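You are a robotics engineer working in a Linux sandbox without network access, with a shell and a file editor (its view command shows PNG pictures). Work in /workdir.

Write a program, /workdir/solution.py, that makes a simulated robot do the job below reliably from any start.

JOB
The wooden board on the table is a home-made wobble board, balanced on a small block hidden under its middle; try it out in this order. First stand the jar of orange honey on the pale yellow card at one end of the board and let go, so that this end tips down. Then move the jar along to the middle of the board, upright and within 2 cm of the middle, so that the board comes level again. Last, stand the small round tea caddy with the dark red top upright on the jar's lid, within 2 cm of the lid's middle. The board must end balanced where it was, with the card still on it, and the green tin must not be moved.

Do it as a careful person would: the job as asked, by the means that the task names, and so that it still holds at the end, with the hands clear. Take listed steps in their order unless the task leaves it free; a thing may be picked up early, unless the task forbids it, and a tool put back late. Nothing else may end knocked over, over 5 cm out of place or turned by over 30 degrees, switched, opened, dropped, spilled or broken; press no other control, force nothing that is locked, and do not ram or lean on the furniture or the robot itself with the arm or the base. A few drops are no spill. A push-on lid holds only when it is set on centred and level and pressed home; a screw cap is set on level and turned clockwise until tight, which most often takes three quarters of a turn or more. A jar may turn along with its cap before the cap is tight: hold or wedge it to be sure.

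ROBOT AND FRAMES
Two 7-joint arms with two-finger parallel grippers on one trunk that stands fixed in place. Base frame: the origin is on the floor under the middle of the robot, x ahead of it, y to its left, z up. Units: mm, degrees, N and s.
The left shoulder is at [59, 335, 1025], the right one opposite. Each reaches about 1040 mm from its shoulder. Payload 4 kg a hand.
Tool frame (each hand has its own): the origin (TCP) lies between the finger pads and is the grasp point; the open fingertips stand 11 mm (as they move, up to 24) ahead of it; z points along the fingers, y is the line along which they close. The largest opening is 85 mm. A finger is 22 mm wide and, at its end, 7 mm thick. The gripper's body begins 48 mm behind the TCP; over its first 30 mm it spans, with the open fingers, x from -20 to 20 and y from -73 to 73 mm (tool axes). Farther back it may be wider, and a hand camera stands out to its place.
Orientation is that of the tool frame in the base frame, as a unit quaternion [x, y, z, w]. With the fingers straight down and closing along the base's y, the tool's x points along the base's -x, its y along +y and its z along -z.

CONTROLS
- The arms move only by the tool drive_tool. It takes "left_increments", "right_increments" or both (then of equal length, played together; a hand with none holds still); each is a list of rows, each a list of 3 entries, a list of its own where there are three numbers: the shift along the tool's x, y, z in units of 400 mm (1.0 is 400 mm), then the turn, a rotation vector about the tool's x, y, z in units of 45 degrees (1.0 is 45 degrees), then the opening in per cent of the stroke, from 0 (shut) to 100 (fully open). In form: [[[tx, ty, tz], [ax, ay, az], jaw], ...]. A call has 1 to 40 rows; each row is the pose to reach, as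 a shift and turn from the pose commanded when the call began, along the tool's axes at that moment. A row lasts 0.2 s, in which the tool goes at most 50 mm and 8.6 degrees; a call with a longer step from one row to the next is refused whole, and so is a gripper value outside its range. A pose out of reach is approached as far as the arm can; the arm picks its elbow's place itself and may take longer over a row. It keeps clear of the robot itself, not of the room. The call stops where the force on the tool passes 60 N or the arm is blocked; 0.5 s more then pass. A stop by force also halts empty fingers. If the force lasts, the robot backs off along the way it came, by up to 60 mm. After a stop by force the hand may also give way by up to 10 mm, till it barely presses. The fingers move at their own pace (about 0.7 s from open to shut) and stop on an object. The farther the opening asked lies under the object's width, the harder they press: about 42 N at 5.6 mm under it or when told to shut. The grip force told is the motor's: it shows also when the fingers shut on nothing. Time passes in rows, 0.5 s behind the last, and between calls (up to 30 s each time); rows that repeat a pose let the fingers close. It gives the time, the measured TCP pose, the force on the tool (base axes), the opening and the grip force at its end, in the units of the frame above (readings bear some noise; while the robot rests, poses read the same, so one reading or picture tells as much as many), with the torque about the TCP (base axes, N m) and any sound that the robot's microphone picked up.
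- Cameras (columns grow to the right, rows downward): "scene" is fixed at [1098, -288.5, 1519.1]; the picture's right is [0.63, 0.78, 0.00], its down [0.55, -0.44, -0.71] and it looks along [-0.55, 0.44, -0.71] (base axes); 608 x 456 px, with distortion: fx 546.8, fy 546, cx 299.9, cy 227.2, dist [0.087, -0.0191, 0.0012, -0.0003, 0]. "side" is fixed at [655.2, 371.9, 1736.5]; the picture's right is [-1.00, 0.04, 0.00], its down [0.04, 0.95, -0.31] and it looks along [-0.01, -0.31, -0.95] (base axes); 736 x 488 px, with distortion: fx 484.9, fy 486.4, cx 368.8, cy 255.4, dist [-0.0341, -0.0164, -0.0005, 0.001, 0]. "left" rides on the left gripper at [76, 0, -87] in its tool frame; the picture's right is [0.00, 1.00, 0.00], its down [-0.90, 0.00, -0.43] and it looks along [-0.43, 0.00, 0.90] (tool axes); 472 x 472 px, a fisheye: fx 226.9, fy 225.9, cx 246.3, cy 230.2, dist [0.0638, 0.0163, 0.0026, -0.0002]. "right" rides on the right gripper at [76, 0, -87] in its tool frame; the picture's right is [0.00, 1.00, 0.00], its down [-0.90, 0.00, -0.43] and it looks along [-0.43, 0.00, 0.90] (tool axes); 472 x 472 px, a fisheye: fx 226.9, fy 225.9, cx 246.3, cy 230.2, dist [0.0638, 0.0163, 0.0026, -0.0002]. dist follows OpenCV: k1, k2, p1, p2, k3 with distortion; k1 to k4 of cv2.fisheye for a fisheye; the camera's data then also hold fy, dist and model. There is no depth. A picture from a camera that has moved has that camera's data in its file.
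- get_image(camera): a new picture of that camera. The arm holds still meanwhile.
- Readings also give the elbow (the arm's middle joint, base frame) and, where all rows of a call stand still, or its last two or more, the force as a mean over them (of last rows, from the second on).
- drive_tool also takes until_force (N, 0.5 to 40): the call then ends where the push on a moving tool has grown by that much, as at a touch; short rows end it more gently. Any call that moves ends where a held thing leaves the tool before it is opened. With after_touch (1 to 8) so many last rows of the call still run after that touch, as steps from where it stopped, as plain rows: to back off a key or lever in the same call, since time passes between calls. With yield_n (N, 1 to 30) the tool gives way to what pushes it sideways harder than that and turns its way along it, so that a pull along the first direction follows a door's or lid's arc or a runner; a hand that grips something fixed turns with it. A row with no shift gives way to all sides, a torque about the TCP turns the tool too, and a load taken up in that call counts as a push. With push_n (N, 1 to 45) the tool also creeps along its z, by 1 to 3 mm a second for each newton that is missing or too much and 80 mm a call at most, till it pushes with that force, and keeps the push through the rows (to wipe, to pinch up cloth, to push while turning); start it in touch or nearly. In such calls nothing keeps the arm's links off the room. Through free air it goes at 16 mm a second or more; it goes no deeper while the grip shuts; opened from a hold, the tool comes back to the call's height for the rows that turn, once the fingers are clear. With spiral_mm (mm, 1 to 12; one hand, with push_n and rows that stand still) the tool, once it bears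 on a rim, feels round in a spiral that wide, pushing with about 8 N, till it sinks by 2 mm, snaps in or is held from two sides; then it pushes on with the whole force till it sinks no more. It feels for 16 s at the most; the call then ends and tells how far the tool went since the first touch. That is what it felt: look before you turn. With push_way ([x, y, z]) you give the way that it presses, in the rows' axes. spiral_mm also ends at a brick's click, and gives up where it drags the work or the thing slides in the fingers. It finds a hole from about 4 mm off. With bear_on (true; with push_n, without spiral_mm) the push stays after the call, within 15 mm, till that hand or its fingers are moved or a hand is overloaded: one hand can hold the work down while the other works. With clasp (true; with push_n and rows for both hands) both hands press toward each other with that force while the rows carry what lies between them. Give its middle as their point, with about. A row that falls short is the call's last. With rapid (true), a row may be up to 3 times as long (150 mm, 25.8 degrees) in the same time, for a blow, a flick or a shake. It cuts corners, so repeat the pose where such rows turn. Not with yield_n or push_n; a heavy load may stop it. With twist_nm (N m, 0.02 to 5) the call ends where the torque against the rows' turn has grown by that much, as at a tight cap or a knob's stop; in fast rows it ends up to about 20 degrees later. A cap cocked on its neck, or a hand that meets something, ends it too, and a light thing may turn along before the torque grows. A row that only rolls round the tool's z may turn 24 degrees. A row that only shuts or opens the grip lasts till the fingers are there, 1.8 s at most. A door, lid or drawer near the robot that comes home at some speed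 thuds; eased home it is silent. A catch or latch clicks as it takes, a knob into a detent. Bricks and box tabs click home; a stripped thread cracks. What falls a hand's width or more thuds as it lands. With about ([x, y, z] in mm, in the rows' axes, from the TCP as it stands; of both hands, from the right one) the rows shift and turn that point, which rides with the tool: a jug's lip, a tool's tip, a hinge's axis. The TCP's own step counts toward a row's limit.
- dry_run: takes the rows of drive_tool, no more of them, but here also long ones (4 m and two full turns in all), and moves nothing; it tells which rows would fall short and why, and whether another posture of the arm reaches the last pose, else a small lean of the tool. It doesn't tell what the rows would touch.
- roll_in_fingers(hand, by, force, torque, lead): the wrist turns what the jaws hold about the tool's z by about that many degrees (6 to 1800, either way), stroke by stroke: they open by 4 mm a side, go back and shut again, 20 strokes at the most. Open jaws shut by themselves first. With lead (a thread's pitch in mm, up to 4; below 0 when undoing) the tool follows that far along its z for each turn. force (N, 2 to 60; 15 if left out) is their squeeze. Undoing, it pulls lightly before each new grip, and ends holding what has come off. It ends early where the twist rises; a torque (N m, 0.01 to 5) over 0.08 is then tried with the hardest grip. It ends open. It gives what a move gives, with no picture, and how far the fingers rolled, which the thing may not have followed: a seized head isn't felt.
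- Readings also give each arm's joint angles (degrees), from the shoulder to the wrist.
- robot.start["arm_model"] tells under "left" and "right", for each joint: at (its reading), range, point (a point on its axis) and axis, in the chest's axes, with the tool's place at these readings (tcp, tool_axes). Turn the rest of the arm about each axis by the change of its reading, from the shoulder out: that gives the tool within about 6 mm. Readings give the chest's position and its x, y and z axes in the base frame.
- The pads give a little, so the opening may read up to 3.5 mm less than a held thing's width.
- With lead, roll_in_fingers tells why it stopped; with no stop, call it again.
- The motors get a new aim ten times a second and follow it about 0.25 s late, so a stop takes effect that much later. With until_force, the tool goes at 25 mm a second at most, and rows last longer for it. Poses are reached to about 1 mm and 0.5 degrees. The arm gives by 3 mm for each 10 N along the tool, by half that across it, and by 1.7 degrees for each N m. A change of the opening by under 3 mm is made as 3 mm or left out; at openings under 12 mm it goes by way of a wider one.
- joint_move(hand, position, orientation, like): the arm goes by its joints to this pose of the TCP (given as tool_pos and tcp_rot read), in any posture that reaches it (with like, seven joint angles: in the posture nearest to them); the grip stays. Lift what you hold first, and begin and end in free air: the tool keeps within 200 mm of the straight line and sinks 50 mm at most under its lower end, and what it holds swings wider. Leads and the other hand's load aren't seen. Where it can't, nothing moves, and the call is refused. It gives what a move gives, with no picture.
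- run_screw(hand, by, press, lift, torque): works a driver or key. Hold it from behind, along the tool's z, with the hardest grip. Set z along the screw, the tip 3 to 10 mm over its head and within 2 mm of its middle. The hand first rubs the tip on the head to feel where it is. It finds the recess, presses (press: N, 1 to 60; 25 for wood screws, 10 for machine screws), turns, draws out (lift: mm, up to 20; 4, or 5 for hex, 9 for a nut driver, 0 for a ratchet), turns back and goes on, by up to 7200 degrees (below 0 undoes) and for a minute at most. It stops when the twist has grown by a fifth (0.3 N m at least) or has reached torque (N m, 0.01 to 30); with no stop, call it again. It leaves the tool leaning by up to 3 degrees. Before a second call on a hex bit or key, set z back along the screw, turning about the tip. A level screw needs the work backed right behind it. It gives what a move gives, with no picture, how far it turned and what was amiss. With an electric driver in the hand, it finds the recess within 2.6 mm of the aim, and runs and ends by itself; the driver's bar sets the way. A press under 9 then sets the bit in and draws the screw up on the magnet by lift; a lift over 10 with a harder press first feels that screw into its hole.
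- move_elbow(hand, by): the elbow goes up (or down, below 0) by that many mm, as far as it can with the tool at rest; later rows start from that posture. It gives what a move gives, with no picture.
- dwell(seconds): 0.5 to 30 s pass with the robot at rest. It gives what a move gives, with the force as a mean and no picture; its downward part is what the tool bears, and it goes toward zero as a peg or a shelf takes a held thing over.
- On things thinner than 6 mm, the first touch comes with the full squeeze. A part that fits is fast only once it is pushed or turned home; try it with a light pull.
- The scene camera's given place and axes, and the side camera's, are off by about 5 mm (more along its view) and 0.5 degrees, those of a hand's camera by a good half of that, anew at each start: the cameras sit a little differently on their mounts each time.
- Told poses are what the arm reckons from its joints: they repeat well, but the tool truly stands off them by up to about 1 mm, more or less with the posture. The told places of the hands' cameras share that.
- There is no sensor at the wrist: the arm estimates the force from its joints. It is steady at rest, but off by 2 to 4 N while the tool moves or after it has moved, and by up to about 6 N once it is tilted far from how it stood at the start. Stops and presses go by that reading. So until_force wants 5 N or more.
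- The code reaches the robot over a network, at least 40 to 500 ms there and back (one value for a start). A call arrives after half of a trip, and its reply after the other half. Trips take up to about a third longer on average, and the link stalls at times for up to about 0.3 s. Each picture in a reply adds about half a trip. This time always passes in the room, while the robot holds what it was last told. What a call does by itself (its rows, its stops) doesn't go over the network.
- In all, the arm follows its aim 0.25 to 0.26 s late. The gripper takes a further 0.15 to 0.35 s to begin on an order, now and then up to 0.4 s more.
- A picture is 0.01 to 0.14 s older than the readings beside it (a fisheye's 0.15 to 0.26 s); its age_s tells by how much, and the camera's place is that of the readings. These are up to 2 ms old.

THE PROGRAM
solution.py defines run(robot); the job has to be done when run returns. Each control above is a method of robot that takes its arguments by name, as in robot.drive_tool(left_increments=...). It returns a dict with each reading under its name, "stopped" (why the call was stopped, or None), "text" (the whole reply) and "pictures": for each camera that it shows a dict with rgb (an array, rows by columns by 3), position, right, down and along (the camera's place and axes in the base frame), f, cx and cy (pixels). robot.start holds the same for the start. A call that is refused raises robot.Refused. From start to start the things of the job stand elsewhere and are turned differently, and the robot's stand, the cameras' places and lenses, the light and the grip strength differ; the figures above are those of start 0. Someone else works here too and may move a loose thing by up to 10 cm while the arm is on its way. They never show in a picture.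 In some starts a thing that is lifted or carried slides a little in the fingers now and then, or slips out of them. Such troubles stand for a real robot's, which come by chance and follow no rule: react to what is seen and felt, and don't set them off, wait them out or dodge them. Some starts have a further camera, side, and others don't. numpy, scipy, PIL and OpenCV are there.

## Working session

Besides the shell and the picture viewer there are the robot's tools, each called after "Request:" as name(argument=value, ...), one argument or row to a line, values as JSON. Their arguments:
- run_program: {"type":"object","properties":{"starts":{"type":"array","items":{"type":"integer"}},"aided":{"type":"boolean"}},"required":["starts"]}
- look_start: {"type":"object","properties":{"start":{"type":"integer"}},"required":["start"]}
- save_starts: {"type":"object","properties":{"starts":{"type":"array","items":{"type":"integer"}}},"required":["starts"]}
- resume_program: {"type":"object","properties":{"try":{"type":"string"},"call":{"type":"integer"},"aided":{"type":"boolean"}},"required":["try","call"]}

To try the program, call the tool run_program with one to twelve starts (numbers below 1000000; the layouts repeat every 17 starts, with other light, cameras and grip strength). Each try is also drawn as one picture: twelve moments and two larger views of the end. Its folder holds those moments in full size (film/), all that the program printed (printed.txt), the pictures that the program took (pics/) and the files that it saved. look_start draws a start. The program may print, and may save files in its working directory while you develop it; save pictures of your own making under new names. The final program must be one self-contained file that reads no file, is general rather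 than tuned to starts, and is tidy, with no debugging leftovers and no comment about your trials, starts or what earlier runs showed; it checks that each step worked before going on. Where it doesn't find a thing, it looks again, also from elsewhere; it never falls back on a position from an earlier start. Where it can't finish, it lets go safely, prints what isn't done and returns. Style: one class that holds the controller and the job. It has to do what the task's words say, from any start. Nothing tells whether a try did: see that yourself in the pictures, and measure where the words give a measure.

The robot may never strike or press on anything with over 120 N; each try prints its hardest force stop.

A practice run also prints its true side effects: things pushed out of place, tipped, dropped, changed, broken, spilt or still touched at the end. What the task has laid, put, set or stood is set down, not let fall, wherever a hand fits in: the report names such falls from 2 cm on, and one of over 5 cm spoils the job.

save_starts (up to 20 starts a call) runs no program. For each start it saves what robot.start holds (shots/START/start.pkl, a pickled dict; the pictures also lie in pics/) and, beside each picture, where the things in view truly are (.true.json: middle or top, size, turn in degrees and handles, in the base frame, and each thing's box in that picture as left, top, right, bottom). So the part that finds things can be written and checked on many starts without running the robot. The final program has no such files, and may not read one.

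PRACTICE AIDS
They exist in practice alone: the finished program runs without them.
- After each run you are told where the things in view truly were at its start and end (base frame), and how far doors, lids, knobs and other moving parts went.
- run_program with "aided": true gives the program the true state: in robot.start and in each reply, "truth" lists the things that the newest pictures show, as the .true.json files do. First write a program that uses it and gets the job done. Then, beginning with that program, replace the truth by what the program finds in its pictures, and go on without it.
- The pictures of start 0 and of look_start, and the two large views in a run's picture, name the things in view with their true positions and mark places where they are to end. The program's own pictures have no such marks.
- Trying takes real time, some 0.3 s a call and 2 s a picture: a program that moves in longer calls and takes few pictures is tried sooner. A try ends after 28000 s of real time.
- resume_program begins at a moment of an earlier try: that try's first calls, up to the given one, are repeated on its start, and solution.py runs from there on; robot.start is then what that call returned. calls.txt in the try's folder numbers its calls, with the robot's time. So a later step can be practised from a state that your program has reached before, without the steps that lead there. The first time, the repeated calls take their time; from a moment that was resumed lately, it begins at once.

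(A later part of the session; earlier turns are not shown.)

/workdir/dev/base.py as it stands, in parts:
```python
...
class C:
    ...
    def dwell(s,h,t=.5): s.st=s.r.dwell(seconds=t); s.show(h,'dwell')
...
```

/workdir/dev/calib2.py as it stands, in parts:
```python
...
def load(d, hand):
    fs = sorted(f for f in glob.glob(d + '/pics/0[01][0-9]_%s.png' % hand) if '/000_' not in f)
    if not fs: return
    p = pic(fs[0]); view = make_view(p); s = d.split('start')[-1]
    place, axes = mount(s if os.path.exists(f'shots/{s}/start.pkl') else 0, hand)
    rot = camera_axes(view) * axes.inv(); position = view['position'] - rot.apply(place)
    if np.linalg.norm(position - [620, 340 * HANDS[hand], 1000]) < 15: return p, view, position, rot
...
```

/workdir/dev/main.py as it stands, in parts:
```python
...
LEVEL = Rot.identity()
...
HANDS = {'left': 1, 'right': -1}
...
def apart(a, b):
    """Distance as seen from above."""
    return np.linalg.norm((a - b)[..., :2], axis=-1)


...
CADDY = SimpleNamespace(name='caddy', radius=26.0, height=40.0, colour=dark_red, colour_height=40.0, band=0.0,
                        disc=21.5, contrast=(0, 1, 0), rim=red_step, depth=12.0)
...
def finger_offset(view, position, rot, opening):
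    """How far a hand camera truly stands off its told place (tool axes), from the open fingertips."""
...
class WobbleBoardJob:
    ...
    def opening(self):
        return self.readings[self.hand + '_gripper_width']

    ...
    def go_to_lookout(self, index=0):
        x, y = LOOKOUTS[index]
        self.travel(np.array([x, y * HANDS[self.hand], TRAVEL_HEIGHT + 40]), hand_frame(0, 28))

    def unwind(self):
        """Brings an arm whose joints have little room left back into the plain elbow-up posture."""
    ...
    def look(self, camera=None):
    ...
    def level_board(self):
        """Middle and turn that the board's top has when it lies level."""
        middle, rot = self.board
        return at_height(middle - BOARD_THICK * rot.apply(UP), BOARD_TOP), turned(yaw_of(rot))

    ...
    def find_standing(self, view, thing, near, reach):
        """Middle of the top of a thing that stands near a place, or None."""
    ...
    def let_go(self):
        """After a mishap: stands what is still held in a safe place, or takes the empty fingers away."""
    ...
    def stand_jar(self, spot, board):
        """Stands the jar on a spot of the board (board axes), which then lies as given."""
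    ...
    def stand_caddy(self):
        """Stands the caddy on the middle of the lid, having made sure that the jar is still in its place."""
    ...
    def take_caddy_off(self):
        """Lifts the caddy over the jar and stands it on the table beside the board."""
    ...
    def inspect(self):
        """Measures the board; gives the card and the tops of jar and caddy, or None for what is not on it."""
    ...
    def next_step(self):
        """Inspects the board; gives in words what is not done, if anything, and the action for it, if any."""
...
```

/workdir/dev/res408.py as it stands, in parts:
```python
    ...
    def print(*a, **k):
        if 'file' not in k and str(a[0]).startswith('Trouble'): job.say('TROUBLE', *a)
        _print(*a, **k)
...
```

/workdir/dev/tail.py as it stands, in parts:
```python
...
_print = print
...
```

```bash
cd /workdir; python dev/summ.py runs/035_*; tail -26 runs/035_start512/out.txt | cut -c1-190; echo; tail -22 runs/035_start444/out.txt | cut -c1-190
```

```text
442: card(-3,1) lev 54 | mid 2 lid 3 z889 tilt 0/0 moved 1/1 | looks 5 | T@112.8 lost
444: card(-6,-2) lev 76 | mid 2 lid 8 z888 tilt 0/1 moved 0/5 | looks 5 | j slid 7; c slid 6
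445: card(1,-3) lev 37 | mid 3 lid 3 z888 tilt 0/2 moved 1/1 | looks 4 | 
448: card(-1,-2) lev 79 | mid 3 lid 1 z888 tilt 0/0 moved 1/1 | looks 4 | 
450: card(2,1) lev 69 | mid 2 lid 4 z888 tilt 0/1 moved 1/1 | looks 4 | 
451: card(-0,2) lev 40 | mid 2 lid 2 z889 tilt 0/0 moved 1/1 | looks 4 | 
453: card(2,0) lev 38 | mid 5 lid 4 z888 tilt 0/2 moved 1/1 | looks 4 | 
456: card(5,-7) lev 34 | mid 2 lid 2 z889 tilt 0/0 moved 1/1 | looks 4 | 
457: card(0,-8) lev 40 | mid 4 lid 2 z888 tilt 0/1 moved 1/1 | looks 4 | 
512: card(-1,2) lev 78 | mid 2 lid 7 z888 tilt 0/1 moved 1/9 | looks 4 | 
516: card(-5,1) lev 75 | mid 2 lid 2 z888 tilt 0/0 moved 0/0 | looks 5 | T@35.8 lost
517: card(0,3) lev 48 | mid 1 lid 1 z889 tilt 0/0 moved 1/1 | looks 4 | c slid 6
 104.2     see#34 caddy [774.6 284.1 779.9] err [ -2.4   0.1 -10.1] tilt 0 
 106.5 l reach_round [775.4 284.3 824.5] w 85.1 0.0 F [-0.9, 1.3, 1.2] 
 106.5     see#35 caddy [775.8 284.4 790.1] err [-1.2  0.4  0.1] tilt 0 
 110.1 l feel_down [775.8 284.2 778. ] w 85.1 0.0 F [-1.3, 1.4, 1.9] 
 110.1     see#36 caddy [776.1 284.4 791.2] err [-0.9  0.4  1.2] tilt 0 
 113.1 l set_jaw [776.4 283.6 778.9] w 51.7 30.8 F [-1.4, 2.5, 3.6] 
 113.1     see#37 caddy [776.7 283.9 791.3] err [-1.3  0.9  1.3] tilt 0 
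 114.9 l carry_to [774.5 284.9 784.1] w 51.7 30.7 F [-0.3, 1.5, 0.8] 
 114.9     see#38 caddy [775.5 285.3 796.2] err [-0.5  1.3  1.2] tilt 1 
 117.0 l carry_to [653.9 184.3 785.2] w 51.7 30.6 F [-0.6, 1.4, 0.2] 
 117.0     see#39 caddy [654.5 183.9 797.9] err [-0.5  0.9  1.9] tilt 0 
 119.2 l carry_to [654.1 183.  910.8] w 51.7 30.6 F [-0.7, 0.8, -0.6] 
 119.2     see#40 caddy [654.8 183.1 924.5] err [-0.2  0.1  1.5] tilt 0 
 119.2     see#41 jar [777.4   4.  868.6] err [-1.6  1.   0.6] tilt 1 
 122.2 l carry_to [778.9   5.9 912.1] w 51.7 30.7 F [-1.1, 2.4, 0.6] 
 122.2     see#42 caddy [779.6   6.4 924.3] err [-0.4  0.4  1.3] tilt 0 
 125.9 l feel_down [779.4   5.2 897.4] w 51.7 31.1 F [-0.7, 2.4, 2.4] stopped in row 12 (left 
 127.7 l set_jaw [779.    6.4 897.4] w 85.1 0.1 F [-0.2, 1.1, 0.7] 
 129.2 l set_down [778.4   6.5 939.1] w 85.1 0.0 F [-1.0, 1.9, -0.3] 
 130.3 l rise [778.5   6.3 960.5] w 85.1 0.1 F [-0.8, 1.5, 2.3] 
 131.8 l travel [698.3  40.7 969.1] w 85.1 0.0 F [0.2, 2.4, 1.8] 
 131.8 BOARD [779.2   0.5 779.2] [-0. -0.  0.] ([780.0, 1.0, 771.0], -180.0, 0)
 131.8     see#43 caddy [773.2   0.1 907.6] err [ 0.2  1.1 -0.4] tilt 1 
 131.8 CARD (array([ 14., -78.,   0.]), 36)
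 131.8 NEXT None {'jar': ([779.0, 3.0, 823.0], 1), 'card': ([795.0, -78.0, 778.0], 0), 'caddy': ([773.0, -1.0, 888.0], 1)}
 134.9 l travel [ 619.7  339.7 1000.5] w 85.1 0.0 F [-1.5, 2.1, 1.1] 

 119.0     see#49 caddy [766.7  -9.4 907.5] err [-1.3  0.6 -0.5] tilt 1 
 122.2 l feel_down [767.7  -9.1 895.9] w 85.3 0.0 F [0.0, -1.3, 2.0] 
 122.2     see#50 caddy [765.9 -10.7 910. ] err [-1.1  0.3  2. ] tilt 1 
 123.9 l set_jaw [767.5  -9.2 895.8] w 51.9 29.4 F [0.3, -1.5, 1.7] 
 123.9     see#51 caddy [766.2 -10.  909.8] err [-1.8 -0.   1.8] tilt 1 
 125.3 l carry_to [766.1 -10.9 902.7] w 51.9 30.1 F [-0.3, -2.0, -1.9] 
 125.3     see#52 caddy [764.7 -11.8 916.5] err [-1.3  0.2  1.5] tilt 1 
 126.3 l carry_to [766.  -10.5 910.1] w 51.9 29.8 F [-1.0, -2.4, -0.7] 
 126.3     see#53 caddy [765.3 -11.4 923.7] err [-0.7 -0.4  1.7] tilt 1 
 126.3     see#54 jar None  true [778.   1. 868.]
 127.6 l carry_to [779.5   2.9 910.1] w 51.9 30.0 F [0.1, -1.7, 0.0] 
 127.6     see#55 caddy [778.3   2.5 923.9] err [-1.7 -0.5  0.9] tilt 1 
 130.5 l feel_down [779.3   2.7 895.8] w 51.9 29.6 F [-0.7, -1.5, 2.9] stopped in row 11 (left 
 131.9 l set_jaw [779.3   2.7 895.8] w 85.3 0.1 F [-0.8, -1.4, 2.6] 
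 133.0 l set_down [779.5   3.1 938.1] w 85.3 0.1 F [0.2, -1.1, 1.2] 
 134.0 l rise [779.4   2.5 959.7] w 85.3 0.0 F [-0.6, -0.6, 0.2] 
 135.3 l travel [695.   38.3 970.6] w 85.3 0.1 F [0.9, -2.6, 1.3] 
 135.3 BOARD [778.2  -0.8 778.9] [-0.3 -0.2 -0.6] ([780.0, 0.0, 771.0], 180.0, 0)
 135.3     see#56 caddy [771.7  -6.5 907.8] err [-0.3 -0.5 -0.2] tilt 1 
 135.3 CARD (array([ 16., -74.,   0.]), 33)
 135.3 NEXT None {'jar': ([778.0, 0.0, 823.0], 1), 'card': ([795.0, -73.0, 778.0], 0), 'caddy': ([772.0, -6.0, 888.0], 1)}
 138.1 l travel [620.7 340.  999.9] w 85.3 0.1 F [-0.1, -4.4, 2.4] 
```

```bash
cd /workdir; cat > dev/creep.py <<'EOF'
import sys, json, glob, numpy as np
np.set_printoptions(precision=1, suppress=True, linewidth=200)
def rel(T):
    a = np.radians(T['card']['yaw']); e = np.array(T['jar']['centre'][:2]) - T['card']['centre'][:2]
    l = np.abs([e @ [np.cos(a), np.sin(a)], e @ [-np.sin(a), np.cos(a)]]) - [40, 65]
    return l, (np.linalg.norm(np.maximum(l, 0)) if l.max() > 0 else l.max())
for d in ('runs/035_start512', 'runs/035_start444'):
    L = json.load(open(d + '/log.json')); last = None
    for i, l in enumerate(L):
        T = l['truth']
        if i > 18 and all(k in T for k in ('jar', 'card', 'caddy')):
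            s = ' '.join('%s %s/%d/%d' % (k, [int(v) for v in T[k]['centre']], T[k]['yaw'], T[k]['tilt']) for k in ('jar', 'card', 'board'))
            if s != last: print(i + 1, l['tag'][:10], s)
            last = s
    print()
rows = []
for d in sorted(glob.glob('runs/*_start*')):
    try: L = json.load(open(d + '/log.json'))
    except Exception: continue
    B = [l['truth'] for l in L if l['tag'] == 'view_board' and l['truth'].get('caddy')]
    if len(B) < 3 or B[-1]['caddy']['centre'][2] < 880: continue
    T = B[-1]; l, s = rel(T)
    off = np.linalg.norm(np.subtract(T['caddy']['centre'][:2], T['jar']['centre'][:2]))
    rows.append((s, d[5:], int(d.split('start')[1]) % 17, l, T['jar']['tilt'], off, np.linalg.norm(np.subtract(T['card']['centre'][:2], B[-2]['card']['centre'][:2]))))
for r in sorted(rows, key=lambda r: r[0]):
    if r[0] < 30: print('%5.1f %s L%d %s tilt %d off %.0f cardmove %.0f' % r)
EOF
python dev/creep.py
```

```text
20 see_held jar [792, -87, 829]/45/1 card [798, -69, 778]/33/0 board [780, 0, 771]/180/0
21 see_held jar [797, -70, 829]/45/0 card [798, -69, 778]/33/0 board [780, 0, 771]/180/0
22 view_board jar [793, -83, 816]/51/7 card [795, -79, 770]/37/7 board [780, 0, 772]/-180/7
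26 see_held jar [794, -84, 816]/51/7 card [795, -79, 770]/37/7 board [780, 0, 772]/-180/7
27 see_held jar [793, -78, 829]/51/0 card [795, -78, 778]/37/0 board [780, 1, 771]/180/0
28 see_held jar [790, -62, 829]/51/1 card [795, -78, 778]/37/0 board [780, 1, 771]/180/0
29 see_held jar [788, -46, 829]/51/0 card [795, -78, 778]/37/0 board [780, 1, 771]/180/0
30 see_held jar [784, -29, 829]/51/1 card [795, -78, 778]/37/0 board [780, 1, 771]/180/0
31 see_held jar [783, -14, 830]/51/0 card [795, -78, 778]/37/0 board [780, 1, 771]/180/0
32 see_held jar [780, 2, 829]/51/0 card [795, -78, 778]/37/0 board [780, 1, 771]/180/0
33 view_board jar [779, 3, 823]/51/1 card [795, -78, 778]/37/0 board [780, 1, 771]/-180/0

20 see_held jar [793, -157, 829]/54/0 card [798, -69, 778]/33/0 board [780, 0, 771]/180/0
21 see_held jar [794, -139, 830]/54/0 card [798, -69, 778]/33/0 board [780, 0, 771]/180/0
22 see_held jar [795, -123, 829]/54/1 card [798, -69, 778]/33/0 board [780, 0, 771]/180/0
23 see_held jar [796, -105, 830]/54/0 card [798, -69, 778]/33/0 board [780, 0, 771]/180/0
24 see_held jar [796, -88, 829]/54/0 card [798, -69, 778]/33/0 board [780, 0, 771]/180/0
25 see_held jar [796, -71, 830]/54/0 card [798, -69, 778]/33/0 board [780, 0, 771]/180/0
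26 view_board jar [793, -82, 816]/54/7 card [797, -72, 771]/33/7 board [780, -1, 772]/180/7
30 see_held jar [792, -81, 816]/55/7 card [797, -72, 771]/33/7 board [780, -1, 772]/180/7
31 see_held jar [792, -76, 829]/55/1 card [797, -71, 778]/34/0 board [780, 0, 771]/180/0
32 see_held jar [789, -56, 828]/55/1 card [797, -71, 778]/34/0 board [780, 0, 771]/180/0
33 see_held jar [786, -38, 829]/55/1 card [797, -71, 778]/34/0 board [780, 0, 771]/180/0
34 see_held jar [782, -17, 830]/55/1 card [797, -71, 778]/34/0 board [780, 0, 771]/180/0
35 see_held jar [778, 1, 830]/55/1 card [797, -71, 778]/34/0 board [780, 0, 771]/180/0
36 view_board jar [778, 1, 823]/55/1 card [796, -72, 778]/33/0 board [780, 0, 771]/180/0
56 view_board jar [778, 0, 823]/55/1 card [795, -73, 778]/32/0 board [780, 0, 771]/180/0

-29.7 030_start426 L1 [-29.7 -43.6] tilt 0 off 1 cardmove 0
-26.7 030_start429 L4 [-26.7 -42.5] tilt 0 off 1 cardmove 0
-26.4 011_start48 L14 [-26.4 -37.7] tilt 0 off 3 cardmove 0
-26.2 012_start65 L14 [-26.2 -39.9] tilt 0 off 4 cardmove 0
-26.1 011_start55 L4 [-26.1 -41.9] tilt 0 off 2 cardmove 0
-26.1 008_start1 L1 [-26.1 -43.1] tilt 0 off 1 cardmove 0
-25.5 021_start72 L4 [-25.5 -40.7] tilt 0 off 3 cardmove 0
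-25.3 035_start456 L14 [-25.3 -41. ] tilt 0 off 2 cardmove 1
-24.6 011_start52 L1 [-24.6 -41.7] tilt 0 off 2 cardmove 1
-23.9 012_start69 L1 [-23.9 -42.5] tilt 0 off 2 cardmove 0
-23.8 010_start21 L4 [-23.8 -41.6] tilt 0 off 4 cardmove 0
-21.3 035_start517 L7 [-26.6 -21.3] tilt 0 off 1 cardmove 0
-20.9 010_start31 L14 [-20.9 -38.9] tilt 0 off 2 cardmove 0
-20.1 030_start432 L7 [-28.4 -20.1] tilt 0 off 3 cardmove 0
-19.4 013_start58 L7 [-25.3 -19.4] tilt 0 off 2 cardmove 0
-19.1 009_start7 L7 [-27.1 -19.1] tilt 0 off 1 cardmove 0
-18.1 012_start58 L7 [-28.2 -18.1] tilt 0 off 1 cardmove 0
-18.0 010_start41 L7 [-28. -18.] tilt 0 off 3 cardmove 3
 -5.5 011_start56 L5 [ -5.5 -13.8] tilt 0 off 2 cardmove 0
 -5.4 009_start5 L5 [ -5.4 -12.8] tilt 0 off 1 cardmove 1
 -5.0 010_start43 L9 [ -5.  -36.2] tilt 0 off 1 cardmove 0
 -2.9 012_start60 L9 [ -2.9 -35.3] tilt 0 off 3 cardmove 1
 -2.7 021_start73 L5 [ -2.7 -15.2] tilt 0 off 1 cardmove 0
 -2.6 021_start80 L12 [-20.9  -2.6] tilt 0 off 2 cardmove 0
 -2.5 009_start9 L9 [ -2.5 -35. ] tilt 0 off 2 cardmove 0
 -2.4 035_start442 L0 [ -2.4 -29. ] tilt 0 off 3 cardmove 0
 -2.3 011_start51 L0 [ -2.3 -29. ] tilt 0 off 2 cardmove 0
 -2.3 027_start408 L0 [ -2.3 -30.4] tilt 0 off 4 cardmove 1
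 -1.6 012_start68 L0 [ -1.6 -29.7] tilt 0 off 4 cardmove 0
 -0.9 035_start451 L9 [ -0.9 -36.6] tilt 0 off 2 cardmove 0
 -0.7 021_start71 L3 [ -0.7 -63.5] tilt 0 off 2 cardmove 0
 -0.5 013_start54 L3 [ -0.5 -62.7] tilt 0 off 2 cardmove 1
 -0.3 011_start46 L12 [-20.7  -0.3] tilt 0 off 1 cardmove 0
  0.7 011_start54 L3 [  0.7 -64.8] tilt 2 off 3 cardmove 1
  1.0 030_start420 L12 [-20.2   1. ] tilt 2 off 1 cardmove 1
  1.0 012_start63 L12 [-23.2   1. ] tilt 2 off 5 cardmove 0
  1.2 010_start17 L0 [  1.2 -29.6] tilt 2 off 4 cardmove 1
  1.6 009_start11 L11 [  1.6 -53. ] tilt 2 off 3 cardmove 1
  1.7 008_start3 L3 [  1.7 -62.1] tilt 2 off 2 cardmove 1
  1.7 021_start97 L12 [-20.4   1.7] tilt 2 off 2 cardmove 1
  1.8 009_start12 L12 [-27.    1.8] tilt 2 off 3 cardmove 1
  2.0 021_start63 L12 [-22.8   2. ] tilt 2 off 4 cardmove 0
  3.0 035_start445 L3 [  3.  -64.8] tilt 2 off 3 cardmove 0
  3.3 010_start45 L11 [  3.3 -51.8] tilt 2 off 4 cardmove 0
  3.8 012_start62 L11 [  3.8 -52.6] tilt 2 off 3 cardmove 0
  5.0 035_start453 L11 [  5.  -52.1] tilt 2 off 4 cardmove 0
  5.1 020_start304 L15 [  5.1 -44.6] tilt 1 off 0 cardmove 1
  5.1 030_start423 L15 [  5.1 -46.3] tilt 1 off 1 cardmove 1
  5.1 010_start36 L2 [-19.5   5.1] tilt 1 off 0 cardmove 0
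  5.4 021_start70 L2 [-18.1   5.4] tilt 1 off 2 cardmove 0
  5.7 009_start2 L2 [-16.7   5.7] tilt 1 off 3 cardmove 0
  5.9 035_start444 L2 [-15.7   5.9] tilt 1 off 8 cardmove 1
  6.1 020_start338 L15 [  6.1 -43.5] tilt 1 off 1 cardmove 0
  6.4 020_start219 L15 [  6.4 -44. ] tilt 1 off 1 cardmove 1
  6.7 012_start66 L15 [  6.7 -44.8] tilt 1 off 1 cardmove 0
  7.1 011_start53 L2 [-17.    7.1] tilt 1 off 2 cardmove 0
  7.3 011_start49 L15 [  7.3 -46. ] tilt 1 off 1 cardmove 1
  8.6 013_start53 L2 [-19.6   8.6] tilt 1 off 8 cardmove 0
  8.6 010_start32 L15 [  8.6 -45.4] tilt 1 off 1 cardmove 0
  8.9 035_start457 L15 [  8.9 -47.7] tilt 1 off 2 cardmove 0
  9.3 035_start512 L2 [-4.   9.3] tilt 1 off 7 cardmove 0
 20.2 009_start8 L8 [ 20.2 -27.2] tilt 1 off 0 cardmove 0
 21.8 012_start59 L8 [ 21.8 -26.3] tilt 1 off 3 cardmove 0
 25.9 035_start450 L8 [ 25.9 -19.4] tilt 1 off 4 cardmove 1
```

```bash
cd /workdir; grep -n -E "feel_down|set_jaw|set_down|BOARD|NEXT" runs/035_start512/out.txt | sed -n 1,20p | cut -c1-200; echo; grep -n -E "feel_down|set_jaw|set_down|BOARD|NEXT|caddy" runs/035_start444/out.txt | sed -n 5,42p | cut -c1-200; echo; tail -14 runs/013_start53/out.txt | cut -c1-200
```

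```text
6:  19.2 BOARD [779.   -0.7 780.1] [-0.2 -0.1 -0.1] ([780.0, 0.0, 771.0], 180.0, 0)
8:  19.2 NEXT the jar has not tipped the board from the card {'jar': ([695.0, -262.0, 795.0], 0), 'card': ([798.0, -69.0, 778.0], 0), 'caddy': ([777.0, 284.0, 770.0], 0)}
15:  31.3 r feel_down [ 694.5 -260.8  810.5] w 85.1 0.0 F [-1.1, -0.8, -0.3] 
17:  33.6 r set_jaw [ 694.4 -260.9  811.3] w 67.5 31.3 F [-1.7, -1.6, 0.1] 
39:  57.5 r feel_down [794.9 -72.9 834.8] w 67.5 30.6 F [0.6, -1.2, -3.0] stopped in row 10 (right
40:  59.2 r feel_down [795.1 -72.8 834.3] w 67.5 30.7 F [0.4, -1.6, -2.3] stopped in row 4 (right 
41:  61.6 r set_jaw [795.4 -72.3 833.6] w 85.1 0.2 F [-0.5, 0.2, 0.1] 
42:  63.1 r set_down [795.2 -78.4 891.4] w 85.1 0.0 F [-0.3, -1.1, -0.2] 
45:  65.9 BOARD [779.6   1.4 782. ] [ 6.5 -0.1  0.1] ([780.0, 0.0, 772.0], -180.0, 7)
48:  65.9 NEXT the jar does not balance the board in its middle {'jar': ([793.0, -83.0, 816.0], 7), 'card': ([795.0, -79.0, 770.0], 7), 'caddy': ([777.0, 284.0, 770.0], 0)}
54:  75.6 r feel_down [792.7 -84.1 830.6] w 85.1 0.1 F [0.7, 0.5, 0.3] 
56:  77.9 r set_jaw [792.8 -84.3 830.5] w 68.4 31.0 F [1.1, 0.4, -0.4] 
70:  91.8 r feel_down [778.9   3.1 838.6] w 68.4 30.5 F [0.7, 0.8, -1.8] stopped in row 7 (right 
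71:  93.4 r set_jaw [778.5   3.  838.5] w 84.7 0.0 F [-0.5, 0.7, -2.2] 
72:  94.8 r set_down [778.6   3.6 897.4] w 84.7 0.1 F [0.0, -0.1, -1.1] 
75:  98.3 BOARD [780.3   3.5 780.3] [ 0.1 -0.5  0.1] ([780.0, 1.0, 771.0], -180.0, 0)
78:  98.3 NEXT the caddy is not on the jar {'jar': ([779.0, 3.0, 823.0], 1), 'card': ([795.0, -78.0, 778.0], 0), 'caddy': ([777.0, 284.0, 770.0], 0)}
85: 110.1 l feel_down [775.8 284.2 778. ] w 85.1 0.0 F [-1.3, 1.4, 1.9] 
87: 113.1 l set_jaw [776.4 283.6 778.9] w 51.7 30.8 F [-1.4, 2.5, 3.6] 
98: 125.9 l feel_down [779.4   5.2 897.4] w 51.7 31.1 F [-0.7, 2.4, 2.4] stopped in row 12 (left 

59:  51.5 r feel_down [802.5 -72.6 843.2] w 68.0 29.5 F [-0.2, -0.3, -0.5] stopped in row 9 (right 
60:  52.8 r feel_down [802.  -72.8 842.7] w 68.0 29.5 F [0.0, -2.1, 1.0] stopped in row 4 (right 
61:  54.2 r set_jaw [802.  -72.6 842.9] w 85.3 0.0 F [0.0, -0.9, 1.5] 
62:  55.4 r set_down [801.6 -79.5 900.5] w 85.3 0.1 F [-0.7, 0.4, 0.8] 
65:  57.8 BOARD [779.6   0.3 780.7] [ 5.8 -0.6 -0.4] ([780.0, -1.0, 772.0], 180.0, 7)
68:  57.8 NEXT the jar does not balance the board in its middle {'jar': ([793.0, -82.0, 816.0], 7), 'card': ([797.0, -72.0, 771.0], 7), 'caddy': ([777.0, 284.0, 770.0], 0)}
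74:  66.2 r feel_down [792.6 -81.9 830.4] w 85.3 0.0 F [0.2, 0.8, 0.2] 
76:  68.0 r set_jaw [792.9 -81.9 830.9] w 67.2 30.0 F [0.0, 0.3, 1.1] 
88:  78.2 r feel_down [778.9   1.6 839.2] w 67.2 29.9 F [-0.4, -1.0, 0.7] stopped in row 7 (right 
89:  80.5 r set_jaw [778.7   1.8 838. ] w 85.3 0.1 F [1.2, 0.6, 2.5] 
90:  82.4 r set_down [778.8   1.2 895.3] w 85.3 0.1 F [0.4, 1.6, 1.0] 
93:  86.1 BOARD [780.1   2.6 779.7] [-0.5 -0.8 -0.4] ([780.0, 0.0, 771.0], 180.0, 0)
96:  86.1 NEXT the caddy is not on the jar {'jar': ([778.0, 1.0, 823.0], 1), 'card': ([796.0, -72.0, 778.0], 0), 'caddy': ([777.0, 284.0, 770.0], 0)}
100:  91.4     see#37 caddy [774.5 282.9 783.5] err [-2.5 -1.1 -6.5] tilt 0 
102:  93.8     see#38 caddy [775.  283.3 789.3] err [-2.  -0.7 -0.7] tilt 0 
103:  96.9 l feel_down [775.6 283.4 778.4] w 85.3 0.1 F [0.0, -1.8, 3.3] 
104:  96.9     see#39 caddy [775.3 283.4 791. ] err [-1.7 -0.6  1. ] tilt 0 
105:  98.8 l set_jaw [775.2 283.4 778.2] w 51.7 29.8 F [-0.2, -1.5, 3.7] 
106:  98.8     see#40 caddy [775.3 282.  791.5] err [-1.7 -1.   1.5] tilt 0 
108: 100.0     see#41 caddy [774.2 282.4 797.6] err [-1.8 -0.6  1.6] tilt 0 
110: 101.8     see#42 caddy [660.3 181.8 792.1] err [-1.7 -0.2  2.1] tilt 0 
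113: 103.0     see#43 caddy [657.2 182.1 797.8] err [-0.8 -0.9  1.8] tilt 0 
116: 104.5     see#44 caddy [654.5 182.8 925.1] err [-1.5 -0.2  1.1] tilt 0 
120: 107.5     see#46 caddy [778.7   2.9 925.6] err [-1.3 -0.1  1.6] tilt 0 
122: 110.6 l feel_down [774.    4.8 903.6] w 50.8 29.6 F [-0.2, -0.6, 4.1] stopped in row 12 (left 
123: 112.9 l set_jaw [772.6   4.7 902.8] w 85.3 0.1 F [1.6, 0.7, 1.4] 
124: 114.1 l set_down [773.3   5.2 944.3] w 85.3 0.0 F [0.1, -1.9, 0.1] 
127: 116.2 BOARD [776.5  -1.  778.3] [-0.1  0.1 -0.6] ([780.0, 0.0, 771.0], 180.0, 0)
128: 116.2     see#47 caddy [769.3  -6.5 907.2] err [-1.7 -0.5 -0.8] tilt 1 
130: 116.2 NEXT the caddy is not in the middle of the lid {'jar': ([778.0, 1.0, 823.0], 1), 'card': ([796.0, -72.0, 778.0], 0), 'caddy': ([771.0, -6.0, 888.0], 1)}
133: 117.8     see#48 caddy [768.7  -8.7 908.7] err [-0.3 -0.7  0.7] tilt 1 
135: 119.0     see#49 caddy [766.7  -9.4 907.5] err [-1.3  0.6 -0.5] tilt 1 
136: 122.2 l feel_down [767.7  -9.1 895.9] w 85.3 0.0 F [0.0, -1.3, 2.0] 
137: 122.2     see#50 caddy [765.9 -10.7 910. ] err [-1.1  0.3  2. ] tilt 1 
138: 123.9 l set_jaw [767.5  -9.2 895.8] w 51.9 29.4 F [0.3, -1.5, 1.7] 
139: 123.9     see#51 caddy [766.2 -10.  909.8] err [-1.8 -0.   1.8] tilt 1 
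141: 125.3     see#52 caddy [764.7 -11.8 916.5] err [-1.3  0.2  1.5] tilt 1 
143: 126.3     see#53 caddy [765.3 -11.4 923.7] err [-0.7 -0.4  1.7] tilt 1 

 253.6     see#102 caddy [712.2  63.3 923.8] err [-1.8  1.3  0.8] tilt 0 
 253.6     see#103 jar [770.9  10.4 873.8] err [-4.1  4.4  5.8] tilt 1 
 255.3 l carry_to [773.    8.5 910.4] w 50.0 21.8 F [0.1, 1.5, -0.5] 
 255.3     see#104 caddy [773.5   8.9 922.9] err [-1.5  1.9  0.9] tilt 0 
 258.6 l feel_down [773.3   9.  897. ] w 50.0 21.5 F [-1.3, 0.7, 1.4] stopped in row 12 (left 
 260.2 l set_jaw [772.1   8.8 897. ] w 85.3 0.0 F [-0.9, 1.0, 0.5] 
 261.4 l set_down [772.3   9.5 938.7] w 85.3 0.0 F [1.3, 0.2, -0.8] 
 262.2 l rise [772.5   9.6 959.4] w 85.3 0.1 F [0.6, 1.4, -0.9] 
 263.6 l travel [695.9  39.5 970.8] w 85.3 0.0 F [0.7, 1.7, -1.4] 
 263.6 BOARD [779.4   1.4 779.6] [-0.1 -0.6  3.7] ([780.0, 1.0, 771.0], -176.0, 0)
 263.6     see#105 caddy [767.3   3.  909.7] err [-0.7  2.   1.7] tilt 1 
 263.6 CARD (array([ 18., -68.,   0.]), 36)
 263.6 NEXT None {'jar': ([774.0, 6.0, 823.0], 1), 'card': ([802.0, -65.0, 778.0], 0), 'caddy': ([768.0, 1.0, 888.0], 1)}
 267.1 l travel [622.5 339.1 999.2] w 85.3 0.1 F [0.0, 0.0, 0.8] 
```

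```bash
cd /workdir; cat > dev/creepx.py <<'EOF'

class Experiment(Logged):
    def work(s):
        s.next_step()
        rng = np.random.default_rng(int(abs(s.readings['left_tool_pos'][0] * 1e3 + s.robot.start['right_tool_pos'][0] * 10)))
        log = open('creep.txt', 'w')
        for k in range(10):
            try:
                s.let_go(); s.unwind()
                card, lid, caddy = s.inspect()
                if caddy is not None: s.take_caddy_off(); s.inspect()
                a = rng.uniform(0, 2 * np.pi); r = 12 * np.sqrt(rng.uniform())
                s.stand_jar(np.array([r * np.cos(a), r * np.sin(a), 0]), s.level_board())
                s.inspect(); s.stand_caddy()
                _, _, c0 = s.inspect(); s.robot.dwell(seconds=4)
                c1 = s.find_standing(s.look(), CADDY, c0, 40); T = s.T
                a = np.radians(T['card']['yaw']); e = np.array(T['jar']['centre'][:2]) - T['card']['centre'][:2]
                l = np.abs([e @ [np.cos(a), np.sin(a)], e @ [-np.sin(a), np.cos(a)]]) - [40, 65]
                print('%.1f %.1f' % tuple(l), 'tilt', T['jar']['tilt'], 'yaw %d' % ((T['jar']['yaw'] - T['card']['yaw']) % 360), 'drift %.2f' % apart(c0, c1), 'board', T['board']['tilt'], file=log, flush=True)
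            except (RuntimeError, TypeError, s.robot.Refused) as e: print('#', e, file=log, flush=True)
def run(robot): Experiment(robot).run()
EOF
cat dev/main.py dev/tail.py dev/creepx.py > solution.py; python -m py_compile solution.py; rm -rf __pycache__
```

```text
(no output)
```

Request:
run_program(
  starts=[2,19,36,70,12,29,15,8],
  aided=true,
)

```text
start 2: the program ran to its end; ended at 682 s after 541 calls; force stops 0; side effects: caddy black was dropped, not set down; picture: runs/036_start2/film.png
truly, at the start (base frame, mm): sealed jar of orchard honey middle [695.0, -262.0, 795.0], turned 45.0 degrees; time card 11 middle [798.0, -69.0, 778.0], turned 33.0 degrees; bread board middle [780.0, 0.0, 771.0], turned 180.0 degrees; caddy of black tea middle [777.0, 284.0, 770.0], turned -68.0 degrees
truly, at the end (base frame, mm): sealed jar of orchard honey middle [784.0, -3.0, 824.0], turned 35.0 degrees; time card 11 middle [799.0, -69.0, 778.0], turned 33.0 degrees; bread board middle [780.0, 0.0, 771.0], turned -180.0 degrees; caddy of black tea middle [663.0, 0.0, 770.0], turned -64.0 degrees; tin of peas middle [950.0, -401.0, 805.0], turned 180.0 degrees
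Done.

start 19: the program ran to its end; ended at 714 s after 650 calls; force stops 0; side effects: none; picture: runs/036_start19/film.png
truly, at the start (base frame, mm): sealed jar of orchard honey middle [695.0, -262.0, 795.0], turned 45.0 degrees; time card 11 middle [798.0, -69.0, 778.0], turned 33.0 degrees; bread board middle [780.0, 0.0, 771.0], turned 180.0 degrees; caddy of black tea middle [777.0, 284.0, 770.0], turned -68.0 degrees
truly, at the end (base frame, mm): sealed jar of orchard honey middle [775.0, 8.0, 823.0], turned 49.0 degrees; time card 11 middle [799.0, -69.0, 778.0], turned 32.0 degrees; bread board middle [781.0, 0.0, 771.0], turned 179.0 degrees; caddy of black tea middle [777.0, 9.0, 888.0], turned -59.0 degrees; tin of peas middle [950.0, -401.0, 805.0], turned 180.0 degrees
Done.

start 36: the program ran to its end; ended at 526 s after 495 calls; force stops 0; side effects: caddy black was dropped, not set down; picture: runs/036_start36/film.png
truly, at the start (base frame, mm): sealed jar of orchard honey middle [695.0, -262.0, 795.0], turned 45.0 degrees; time card 11 middle [798.0, -69.0, 778.0], turned 33.0 degrees; bread board middle [780.0, 0.0, 771.0], turned 180.0 degrees; caddy of black tea middle [777.0, 284.0, 770.0], turned -68.0 degrees
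truly, at the end (base frame, mm): sealed jar of orchard honey middle [778.0, -6.0, 824.0], turned 50.0 degrees; time card 11 middle [799.0, -68.0, 778.0], turned 33.0 degrees; bread board middle [781.0, 0.0, 771.0], turned -180.0 degrees; caddy of black tea middle [653.0, 12.0, 770.0], turned -92.0 degrees; tin of peas middle [950.0, -401.0, 805.0], turned 180.0 degrees
Done.

start 70: the program ran to its end; ended at 709 s after 566 calls; force stops 0; side effects: none; picture: runs/036_start70/film.png
truly, at the start (base frame, mm): sealed jar of orchard honey middle [695.0, -262.0, 795.0], turned 45.0 degrees; time card 11 middle [798.0, -69.0, 778.0], turned 33.0 degrees; bread board middle [780.0, 0.0, 771.0], turned 180.0 degrees; caddy of black tea middle [777.0, 284.0, 770.0], turned -68.0 degrees
truly, at the end (base frame, mm): sealed jar of orchard honey middle [780.0, 8.0, 823.0], turned 47.0 degrees; time card 11 middle [797.0, -70.0, 778.0], turned 32.0 degrees; bread board middle [780.0, -1.0, 771.0], turned 180.0 degrees; caddy of black tea middle [780.0, 10.0, 888.0], turned -63.0 degrees; tin of peas middle [950.0, -401.0, 805.0], turned -180.0 degrees
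Done.

start 12: the program ran to its end; ended at 902 s after 678 calls; force stops 0; side effects: caddy black tipped; caddy black was dropped, not set down; picture: runs/036_start12/film.png
truly, at the start (base frame, mm): sealed jar of orchard honey middle [739.0, -212.0, 795.0], turned -100.0 degrees; time card 11 middle [821.0, -2.0, 778.0], turned 22.0 degrees; bread board middle [780.0, 50.0, 771.0], turned 180.0 degrees; caddy of black tea middle [538.0, 451.0, 770.0], turned -45.0 degrees
truly, at the end (base frame, mm): sealed jar of orchard honey middle [784.0, 49.0, 824.0], turned -86.0 degrees; time card 11 middle [817.0, -3.0, 778.0], turned 21.0 degrees; bread board middle [779.0, 49.0, 771.0], turned 179.0 degrees; caddy of black tea middle [610.0, 45.0, 776.0], turned -105.0 degrees; tin of peas middle [876.0, -250.0, 805.0], turned 180.0 degrees
Done.

start 29: the program ran to its end; ended at 662 s after 602 calls; force stops 0; side effects: none; picture: runs/036_start29/film.png
truly, at the start (base frame, mm): sealed jar of orchard honey middle [739.0, -212.0, 795.0], turned -100.0 degrees; time card 11 middle [821.0, -2.0, 778.0], turned 22.0 degrees; bread board middle [780.0, 50.0, 771.0], turned 180.0 degrees; caddy of black tea middle [538.0, 451.0, 770.0], turned -45.0 degrees; tin of peas middle [876.0, -250.0, 805.0], turned 180.0 degrees
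truly, at the end (base frame, mm): sealed jar of orchard honey middle [777.0, 58.0, 823.0], turned -96.0 degrees; time card 11 middle [825.0, -1.0, 778.0], turned 23.0 degrees; bread board middle [783.0, 50.0, 771.0], turned -179.0 degrees; caddy of black tea middle [776.0, 59.0, 888.0], turned -70.0 degrees; tin of peas middle [876.0, -250.0, 805.0], turned 180.0 degrees
Done.

start 15: the program ran to its end; ended at 563 s after 525 calls; force stops 0; side effects: caddy black was dropped, not set down; picture: runs/036_start15/film.png
truly, at the start (base frame, mm): sealed jar of orchard honey middle [747.0, -219.0, 795.0], turned -175.0 degrees; time card 11 middle [745.0, -36.0, 778.0], turned 71.0 degrees; bread board middle [780.0, 0.0, 771.0], turned 180.0 degrees; caddy of black tea middle [764.0, 497.0, 770.0], turned -138.0 degrees
truly, at the end (base frame, mm): sealed jar of orchard honey middle [775.0, -11.0, 824.0], turned -169.0 degrees; time card 11 middle [747.0, -37.0, 778.0], turned 72.0 degrees; bread board middle [781.0, 0.0, 771.0], turned -179.0 degrees; caddy of black tea middle [775.0, -8.0, 889.0], turned -124.0 degrees; tin of peas middle [950.0, -191.0, 805.0], turned 180.0 degrees
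Done.

start 8: the program ran to its end; ended at 715 s after 602 calls; force stops 0; side effects: none; picture: runs/036_start8/film.png
truly, at the start (base frame, mm): sealed jar of orchard honey middle [761.0, -364.0, 795.0], turned -54.0 degrees; time card 11 middle [748.0, -71.0, 778.0], turned 32.0 degrees; bread board middle [780.0, 0.0, 771.0], turned -180.0 degrees; caddy of black tea middle [834.0, 291.0, 770.0], turned -14.0 degrees
truly, at the end (base frame, mm): sealed jar of orchard honey middle [781.0, 1.0, 823.0], turned -61.0 degrees; time card 11 middle [747.0, -72.0, 778.0], turned 32.0 degrees; bread board middle [781.0, 0.0, 771.0], turned 179.0 degrees; caddy of black tea middle [782.0, 1.0, 888.0], turned 19.0 degrees; tin of peas middle [950.0, -336.0, 805.0], turned -180.0 degrees
Done.
```

```bash
cd /workdir; for s in 2 19 36 70 12 29 15 8; do echo "== $s"; cat runs/036_start$s/creep.txt | cut -c1-110; done
```

```text
== 2
# the jar is not in the fingers
-8.4 3.9 tilt 2 yaw 1 drift 0.13 board 0
-13.2 13.0 tilt 2 yaw 0 drift 0.14 board 0
-19.0 13.2 tilt 1 yaw 1 drift 0.15 board 0
# stopped in row 4 (left hand): the held thing left the tool; the commanded pose is now the measured one
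-17.4 12.1 tilt 1 yaw 2 drift 0.99 board 0
-10.3 -0.8 tilt 0 yaw 2 drift 0.10 board 0
-17.8 0.4 tilt 2 yaw 2 drift 0.07 board 0
-16.6 -1.5 tilt 0 yaw 2 drift 0.39 board 0
# stopped in row 4 (left hand): the held thing left the tool; the commanded pose is now the measured one
== 19
-23.2 12.3 tilt 1 yaw 12 drift 2.08 board 0
-4.8 7.5 tilt 2 yaw 14 drift 1.21 board 0
-15.1 11.9 tilt 1 yaw 15 drift 0.24 board 0
-15.7 -9.2 tilt 0 yaw 15 drift 1.61 board 0
-21.2 9.8 tilt 1 yaw 15 drift 1.74 board 0
-7.0 4.2 tilt 2 yaw 16 drift 1.36 board 0
-16.1 3.0 tilt 1 yaw 16 drift 0.10 board 0
-10.0 -2.2 tilt 0 yaw 15 drift 0.41 board 0
-8.2 9.7 tilt 2 yaw 15 drift 1.42 board 0
-19.5 13.0 tilt 1 yaw 17 drift 0.41 board 0
== 36
-11.6 -4.7 tilt 0 yaw 19 drift 0.59 board 0
-5.1 5.3 tilt 2 yaw 18 drift 0.58 board 0
# stopped in row 4 (left hand): the held thing left the tool; the commanded pose is now the measured one
-14.9 14.1 tilt 1 yaw 18 drift 0.47 board 0
-7.0 4.2 tilt 2 yaw 18 drift 0.38 board 0
-26.9 -0.8 tilt 0 yaw 18 drift 0.13 board 0
# stopped in row 4 (left hand): the held thing left the tool; the commanded pose is now the measured one
# the caddy is not in the fingers
# stopped in row 4 (left hand): the held thing left the tool; the commanded pose is now the measured one
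# stopped in row 4 (left hand): the held thing left the tool; the commanded pose is now the measured one
== 70
# stopped in row 4 (left hand): the held thing left the tool; the commanded pose is now the measured one
-6.4 -2.2 tilt 0 yaw 17 drift 0.94 board 0
-20.1 7.9 tilt 1 yaw 16 drift 0.31 board 0
-8.0 -1.1 tilt 0 yaw 15 drift 0.05 board 0
# stopped in row 4 (left hand): the held thing left the tool; the commanded pose is now the measured one
-24.3 10.6 tilt 1 yaw 15 drift 0.43 board 0
-16.7 2.1 tilt 1 yaw 14 drift 0.85 board 0
-20.6 -7.5 tilt 0 yaw 15 drift 1.13 board 0
-15.4 -4.9 tilt 0 yaw 15 drift 0.04 board 0
-13.1 10.2 tilt 1 yaw 15 drift 0.88 board 0
== 12
-24.8 -3.9 tilt 0 yaw 254 drift 0.13 board 0
# stopped in row 4 (left hand): the held thing left the tool; the commanded pose is now the measured one
# the jar keeps sliding in the fingers
-19.1 6.0 tilt 2 yaw 250 drift 0.35 board 0
# stopped in row 4 (left hand): the held thing left the tool; the commanded pose is now the measured one
# the fingers could not be brought round the caddy
# the fingers could not be brought round the caddy
# the fingers could not be brought round the caddy
# the fingers could not be brought round the caddy
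# the fingers could not be brought round the caddy
== 29
-19.0 5.8 tilt 2 yaw 238 drift 1.31 board 0
-15.5 -2.5 tilt 0 yaw 238 drift 0.29 board 0
-25.0 4.7 tilt 2 yaw 239 drift 0.59 board 0
# stopped in row 4 (left hand): the held thing left the tool; the commanded pose is now the measured one
-22.5 -6.5 tilt 0 yaw 238 drift 0.30 board 0
-26.5 -7.1 tilt 0 yaw 238 drift 0.38 board 0
# stopped in row 4 (left hand): the held thing left the tool; the commanded pose is now the measured one
-22.8 9.7 tilt 2 yaw 240 drift 0.70 board 0
-12.2 7.6 tilt 1 yaw 240 drift 1.58 board 0
-18.9 8.1 tilt 2 yaw 241 drift 0.90 board 0
== 15
18.1 -46.9 tilt 1 yaw 115 drift 0.12 board 0
8.7 -37.3 tilt 1 yaw 116 drift 1.01 board 0
4.7 -55.0 tilt 1 yaw 117 drift 0.18 board 0
-1.6 -40.7 tilt 0 yaw 117 drift 0.46 board 0
# stopped in row 4 (left hand): the held thing left the tool; the commanded pose is now the measured one
11.3 -33.3 tilt 1 yaw 117 drift 0.32 board 0
-3.8 -47.3 tilt 0 yaw 119 drift 0.44 board 0
# stopped in row 4 (left hand): the held thing left the tool; the commanded pose is now the measured one
14.5 -39.6 tilt 1 yaw 119 drift 1.31 board 0
-6.6 -46.4 tilt 0 yaw 119 drift 0.05 board 0
== 8
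27.6 -34.1 tilt 1 yaw 268 drift 0.57 board 0
# stopped in row 4 (left hand): the held thing left the tool; the commanded pose is now the measured one
30.0 -12.6 tilt 0 yaw 268 drift 0.75 board 0
34.2 -31.2 tilt 0 yaw 267 drift 0.28 board 0
25.8 -29.5 tilt 1 yaw 266 drift 0.09 board 0
16.9 -28.6 tilt 1 yaw 266 drift 0.17 board 0
28.8 -26.6 tilt 1 yaw 266 drift 0.11 board 0
15.4 -15.9 tilt 1 yaw 267 drift 0.38 board 0
28.6 -10.0 tilt 1 yaw 266 drift 0.73 board 0
27.5 -21.1 tilt 1 yaw 267 drift 0.47 board 0
```

```bash
cd /workdir; tail -12 runs/035_start512/calls.txt; tail -8 runs/035_start444/calls.txt; python - <<'EOF'
import json,glob
for d in sorted(glob.glob('/workdir/runs/*_start*')):
    s=int(d.split('start')[-1])
    if s%17!=2 or '036' in d: continue
    try: L=json.load(open(d+'/log.json'))
    except Exception: continue
    T=L[-1]['truth']; print(d[-13:], {k:(T[k]['centre'],T[k]['yaw'],T[k]['tilt']) for k in ('jar','card','caddy') if k in T})
EOF
cat > dev/resx.py <<'EOF'

def resumed(robot, start, cls):
    import pickle
    class R:
        def __getattr__(_, k): return getattr(robot, k)
    R.start = pickle.load(open(f'/workdir/shots/{start}/start.pkl', 'rb'))
    job = cls(R()); job.readings = robot.start
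    for job.hand in HANDS:
        job.go_to_lookout(); v = job.look(); job.camera_offset[job.hand] = finger_offset(v, *v['tool'], job.opening())
    job.board = np.array([780., 0, 778]), LEVEL
    job.tops = {'tin': np.array([950., -401, 860])}
    return job
EOF
cat > dev/x1.py <<'EOF'

def run(robot):
    s = resumed(robot, 512, Logged); s.parking = np.array([654., 183, 750])
    def watch(tag):
        s.inspect(); a = dict(s.T); s.robot.dwell(seconds=3); s.look(); T = s.T
        y = np.radians(T['card']['yaw']); e = np.array(T['jar']['centre'][:2]) - T['card']['centre'][:2]
        l = np.abs([e @ [np.cos(y), np.sin(y)], e @ [-np.sin(y), np.cos(y)]]) - [40, 65]
        _print(tag, l, 'jar', T['jar']['centre'], T['jar']['yaw'], T['jar']['tilt'], 'drift', np.subtract(T['caddy']['centre'], a['caddy']['centre']))
    s.inspect(); s.stand_caddy(); watch('as it stood')
    for spot in ((0, 0), (-3, -3), (5, -8), (-5, 6), (0, 2)):
        try:
            s.take_caddy_off(); s.inspect(); s.stand_jar(np.array([*spot, 0.]), s.level_board()); s.inspect(); s.stand_caddy(); watch(spot)
        except RuntimeError as e:
            _print(e); s.let_go(); s.inspect(); s.stand_caddy(); s.inspect()
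EOF
cat dev/main.py dev/tail.py dev/resx.py dev/x1.py > solution.py; python -m py_compile solution.py; rm -rf __pycache__; grep -n "" runs/035_start512/calls.txt | sed -n 70,80p
```

```text
88 119.2 s drive_tool
89 119.5 s get_image
90 119.9 s get_image
91 122.2 s drive_tool
92 122.4 s get_image
93 125.9 s drive_tool
94 127.7 s drive_tool
95 129.2 s drive_tool
96 130.3 s drive_tool
97 131.8 s drive_tool
98 132.1 s get_image
99 134.9 s drive_tool
122 127.7 s get_image
123 130.5 s drive_tool
124 131.9 s drive_tool
125 133.0 s drive_tool
126 134.0 s drive_tool
127 135.3 s drive_tool
128 135.4 s get_image
129 138.1 s drive_tool
ns/004_start2 {'jar': ([779.0, 1.0, 823.0], 63.0, 1), 'card': ([798.0, -70.0, 778.0], 33.0, 0), 'caddy': ([779.0, 2.0, 888.0], -85.0, 1)}
ns/009_start2 {'jar': ([779.0, 3.0, 823.0], 50.0, 1), 'card': ([798.0, -69.0, 778.0], 33.0, 0), 'caddy': ([780.0, 6.0, 888.0], -60.0, 1)}
s/010_start36 {'jar': ([777.0, 1.0, 823.0], 46.0, 1), 'card': ([798.0, -69.0, 778.0], 33.0, 0), 'caddy': ([777.0, 1.0, 888.0], -63.0, 1)}
s/011_start53 {'jar': ([778.0, 4.0, 823.0], 50.0, 1), 'card': ([798.0, -69.0, 778.0], 33.0, 0), 'caddy': ([780.0, 4.0, 888.0], -60.0, 1)}
s/013_start53 {'jar': ([774.0, 6.0, 823.0], 50.0, 1), 'card': ([802.0, -65.0, 778.0], 37.0, 0), 'caddy': ([768.0, 1.0, 888.0], -70.0, 1)}
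s/021_start70 {'jar': ([778.0, 3.0, 823.0], 51.0, 1), 'card': ([798.0, -68.0, 778.0], 33.0, 0), 'caddy': ([776.0, 4.0, 888.0], -57.0, 1)}
/035_start444 {'jar': ([778.0, 0.0, 823.0], 55.0, 1), 'card': ([795.0, -73.0, 778.0], 32.0, 0), 'caddy': ([772.0, -6.0, 888.0], -59.0, 1)}
/035_start512 {'jar': ([779.0, 3.0, 823.0], 51.0, 1), 'card': ([795.0, -78.0, 778.0], 37.0, 0), 'caddy': ([773.0, -1.0, 888.0], -67.0, 1)}
70:70 93.4 s drive_tool
71:71 94.8 s drive_tool
72:72 96.2 s drive_tool
73:73 98.3 s drive_tool
74:74 98.6 s get_image
75:75 101.7 s drive_tool
76:76 104.2 s drive_tool
77:77 104.5 s get_image
78:78 106.5 s drive_tool
79:79 106.8 s get_image
80:80 110.1 s drive_tool
```

Request:
save_starts(
  starts=[512,444],
)

```text
shots/512: start.pkl, pics/000_scene.true.json, pics/000_right.true.json, pics/000_left.true.json, pics/000_side.true.json
shots/444: start.pkl, pics/000_scene.true.json, pics/000_right.true.json, pics/000_left.true.json, pics/000_side.true.json
```

Request:
resume_program(
  try="035_start512",
  call=73,
  aided=true,
)

```text
start 512: the program ran to its end; ended at 583 s after 372 calls; force stops 0; side effects: none; picture: runs/038_start512/film.png
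truly, at the start (base frame, mm): sealed jar of orchard honey middle [695.0, -262.0, 795.0], turned 45.0 degrees; time card 11 middle [798.0, -69.0, 778.0], turned 33.0 degrees; bread board middle [780.0, 0.0, 771.0], turned 180.0 degrees; caddy of black tea middle [777.0, 284.0, 770.0], turned -68.0 degrees
truly, at the end (base frame, mm): sealed jar of orchard honey middle [779.0, 3.0, 823.0], turned 46.0 degrees; time card 11 middle [798.0, -75.0, 778.0], turned 38.0 degrees; bread board middle [781.0, 1.0, 771.0], turned -179.0 degrees; caddy of black tea middle [776.0, 3.0, 888.0], turned -110.0 degrees; tin of peas middle [950.0, -401.0, 805.0], turned 180.0 degrees
as it stood [-4.   9.3] jar [779.0, 3.0, 823.0] 51.0 1 drift [0. 0. 0.]
(0, 0) [-7.2  6.7] jar [779.0, -1.0, 823.0] 51.0 1 drift [-7. -8.  0.]
(-3, -3) [-11.4   6.1] jar [776.0, -4.0, 823.0] 50.0 1 drift [-2. -2.  0.]
stopped in row 4 (left hand): the held thing left the tool; the commanded pose is now the measured one
(-5, 6) [-7.5 12.4] jar [775.0, 6.0, 823.0] 46.0 1 drift [0. 0. 0.]
(0, 2) [-7.   8.2] jar [779.0, 3.0, 823.0] 46.0 1 drift [0. 0. 0.]
```

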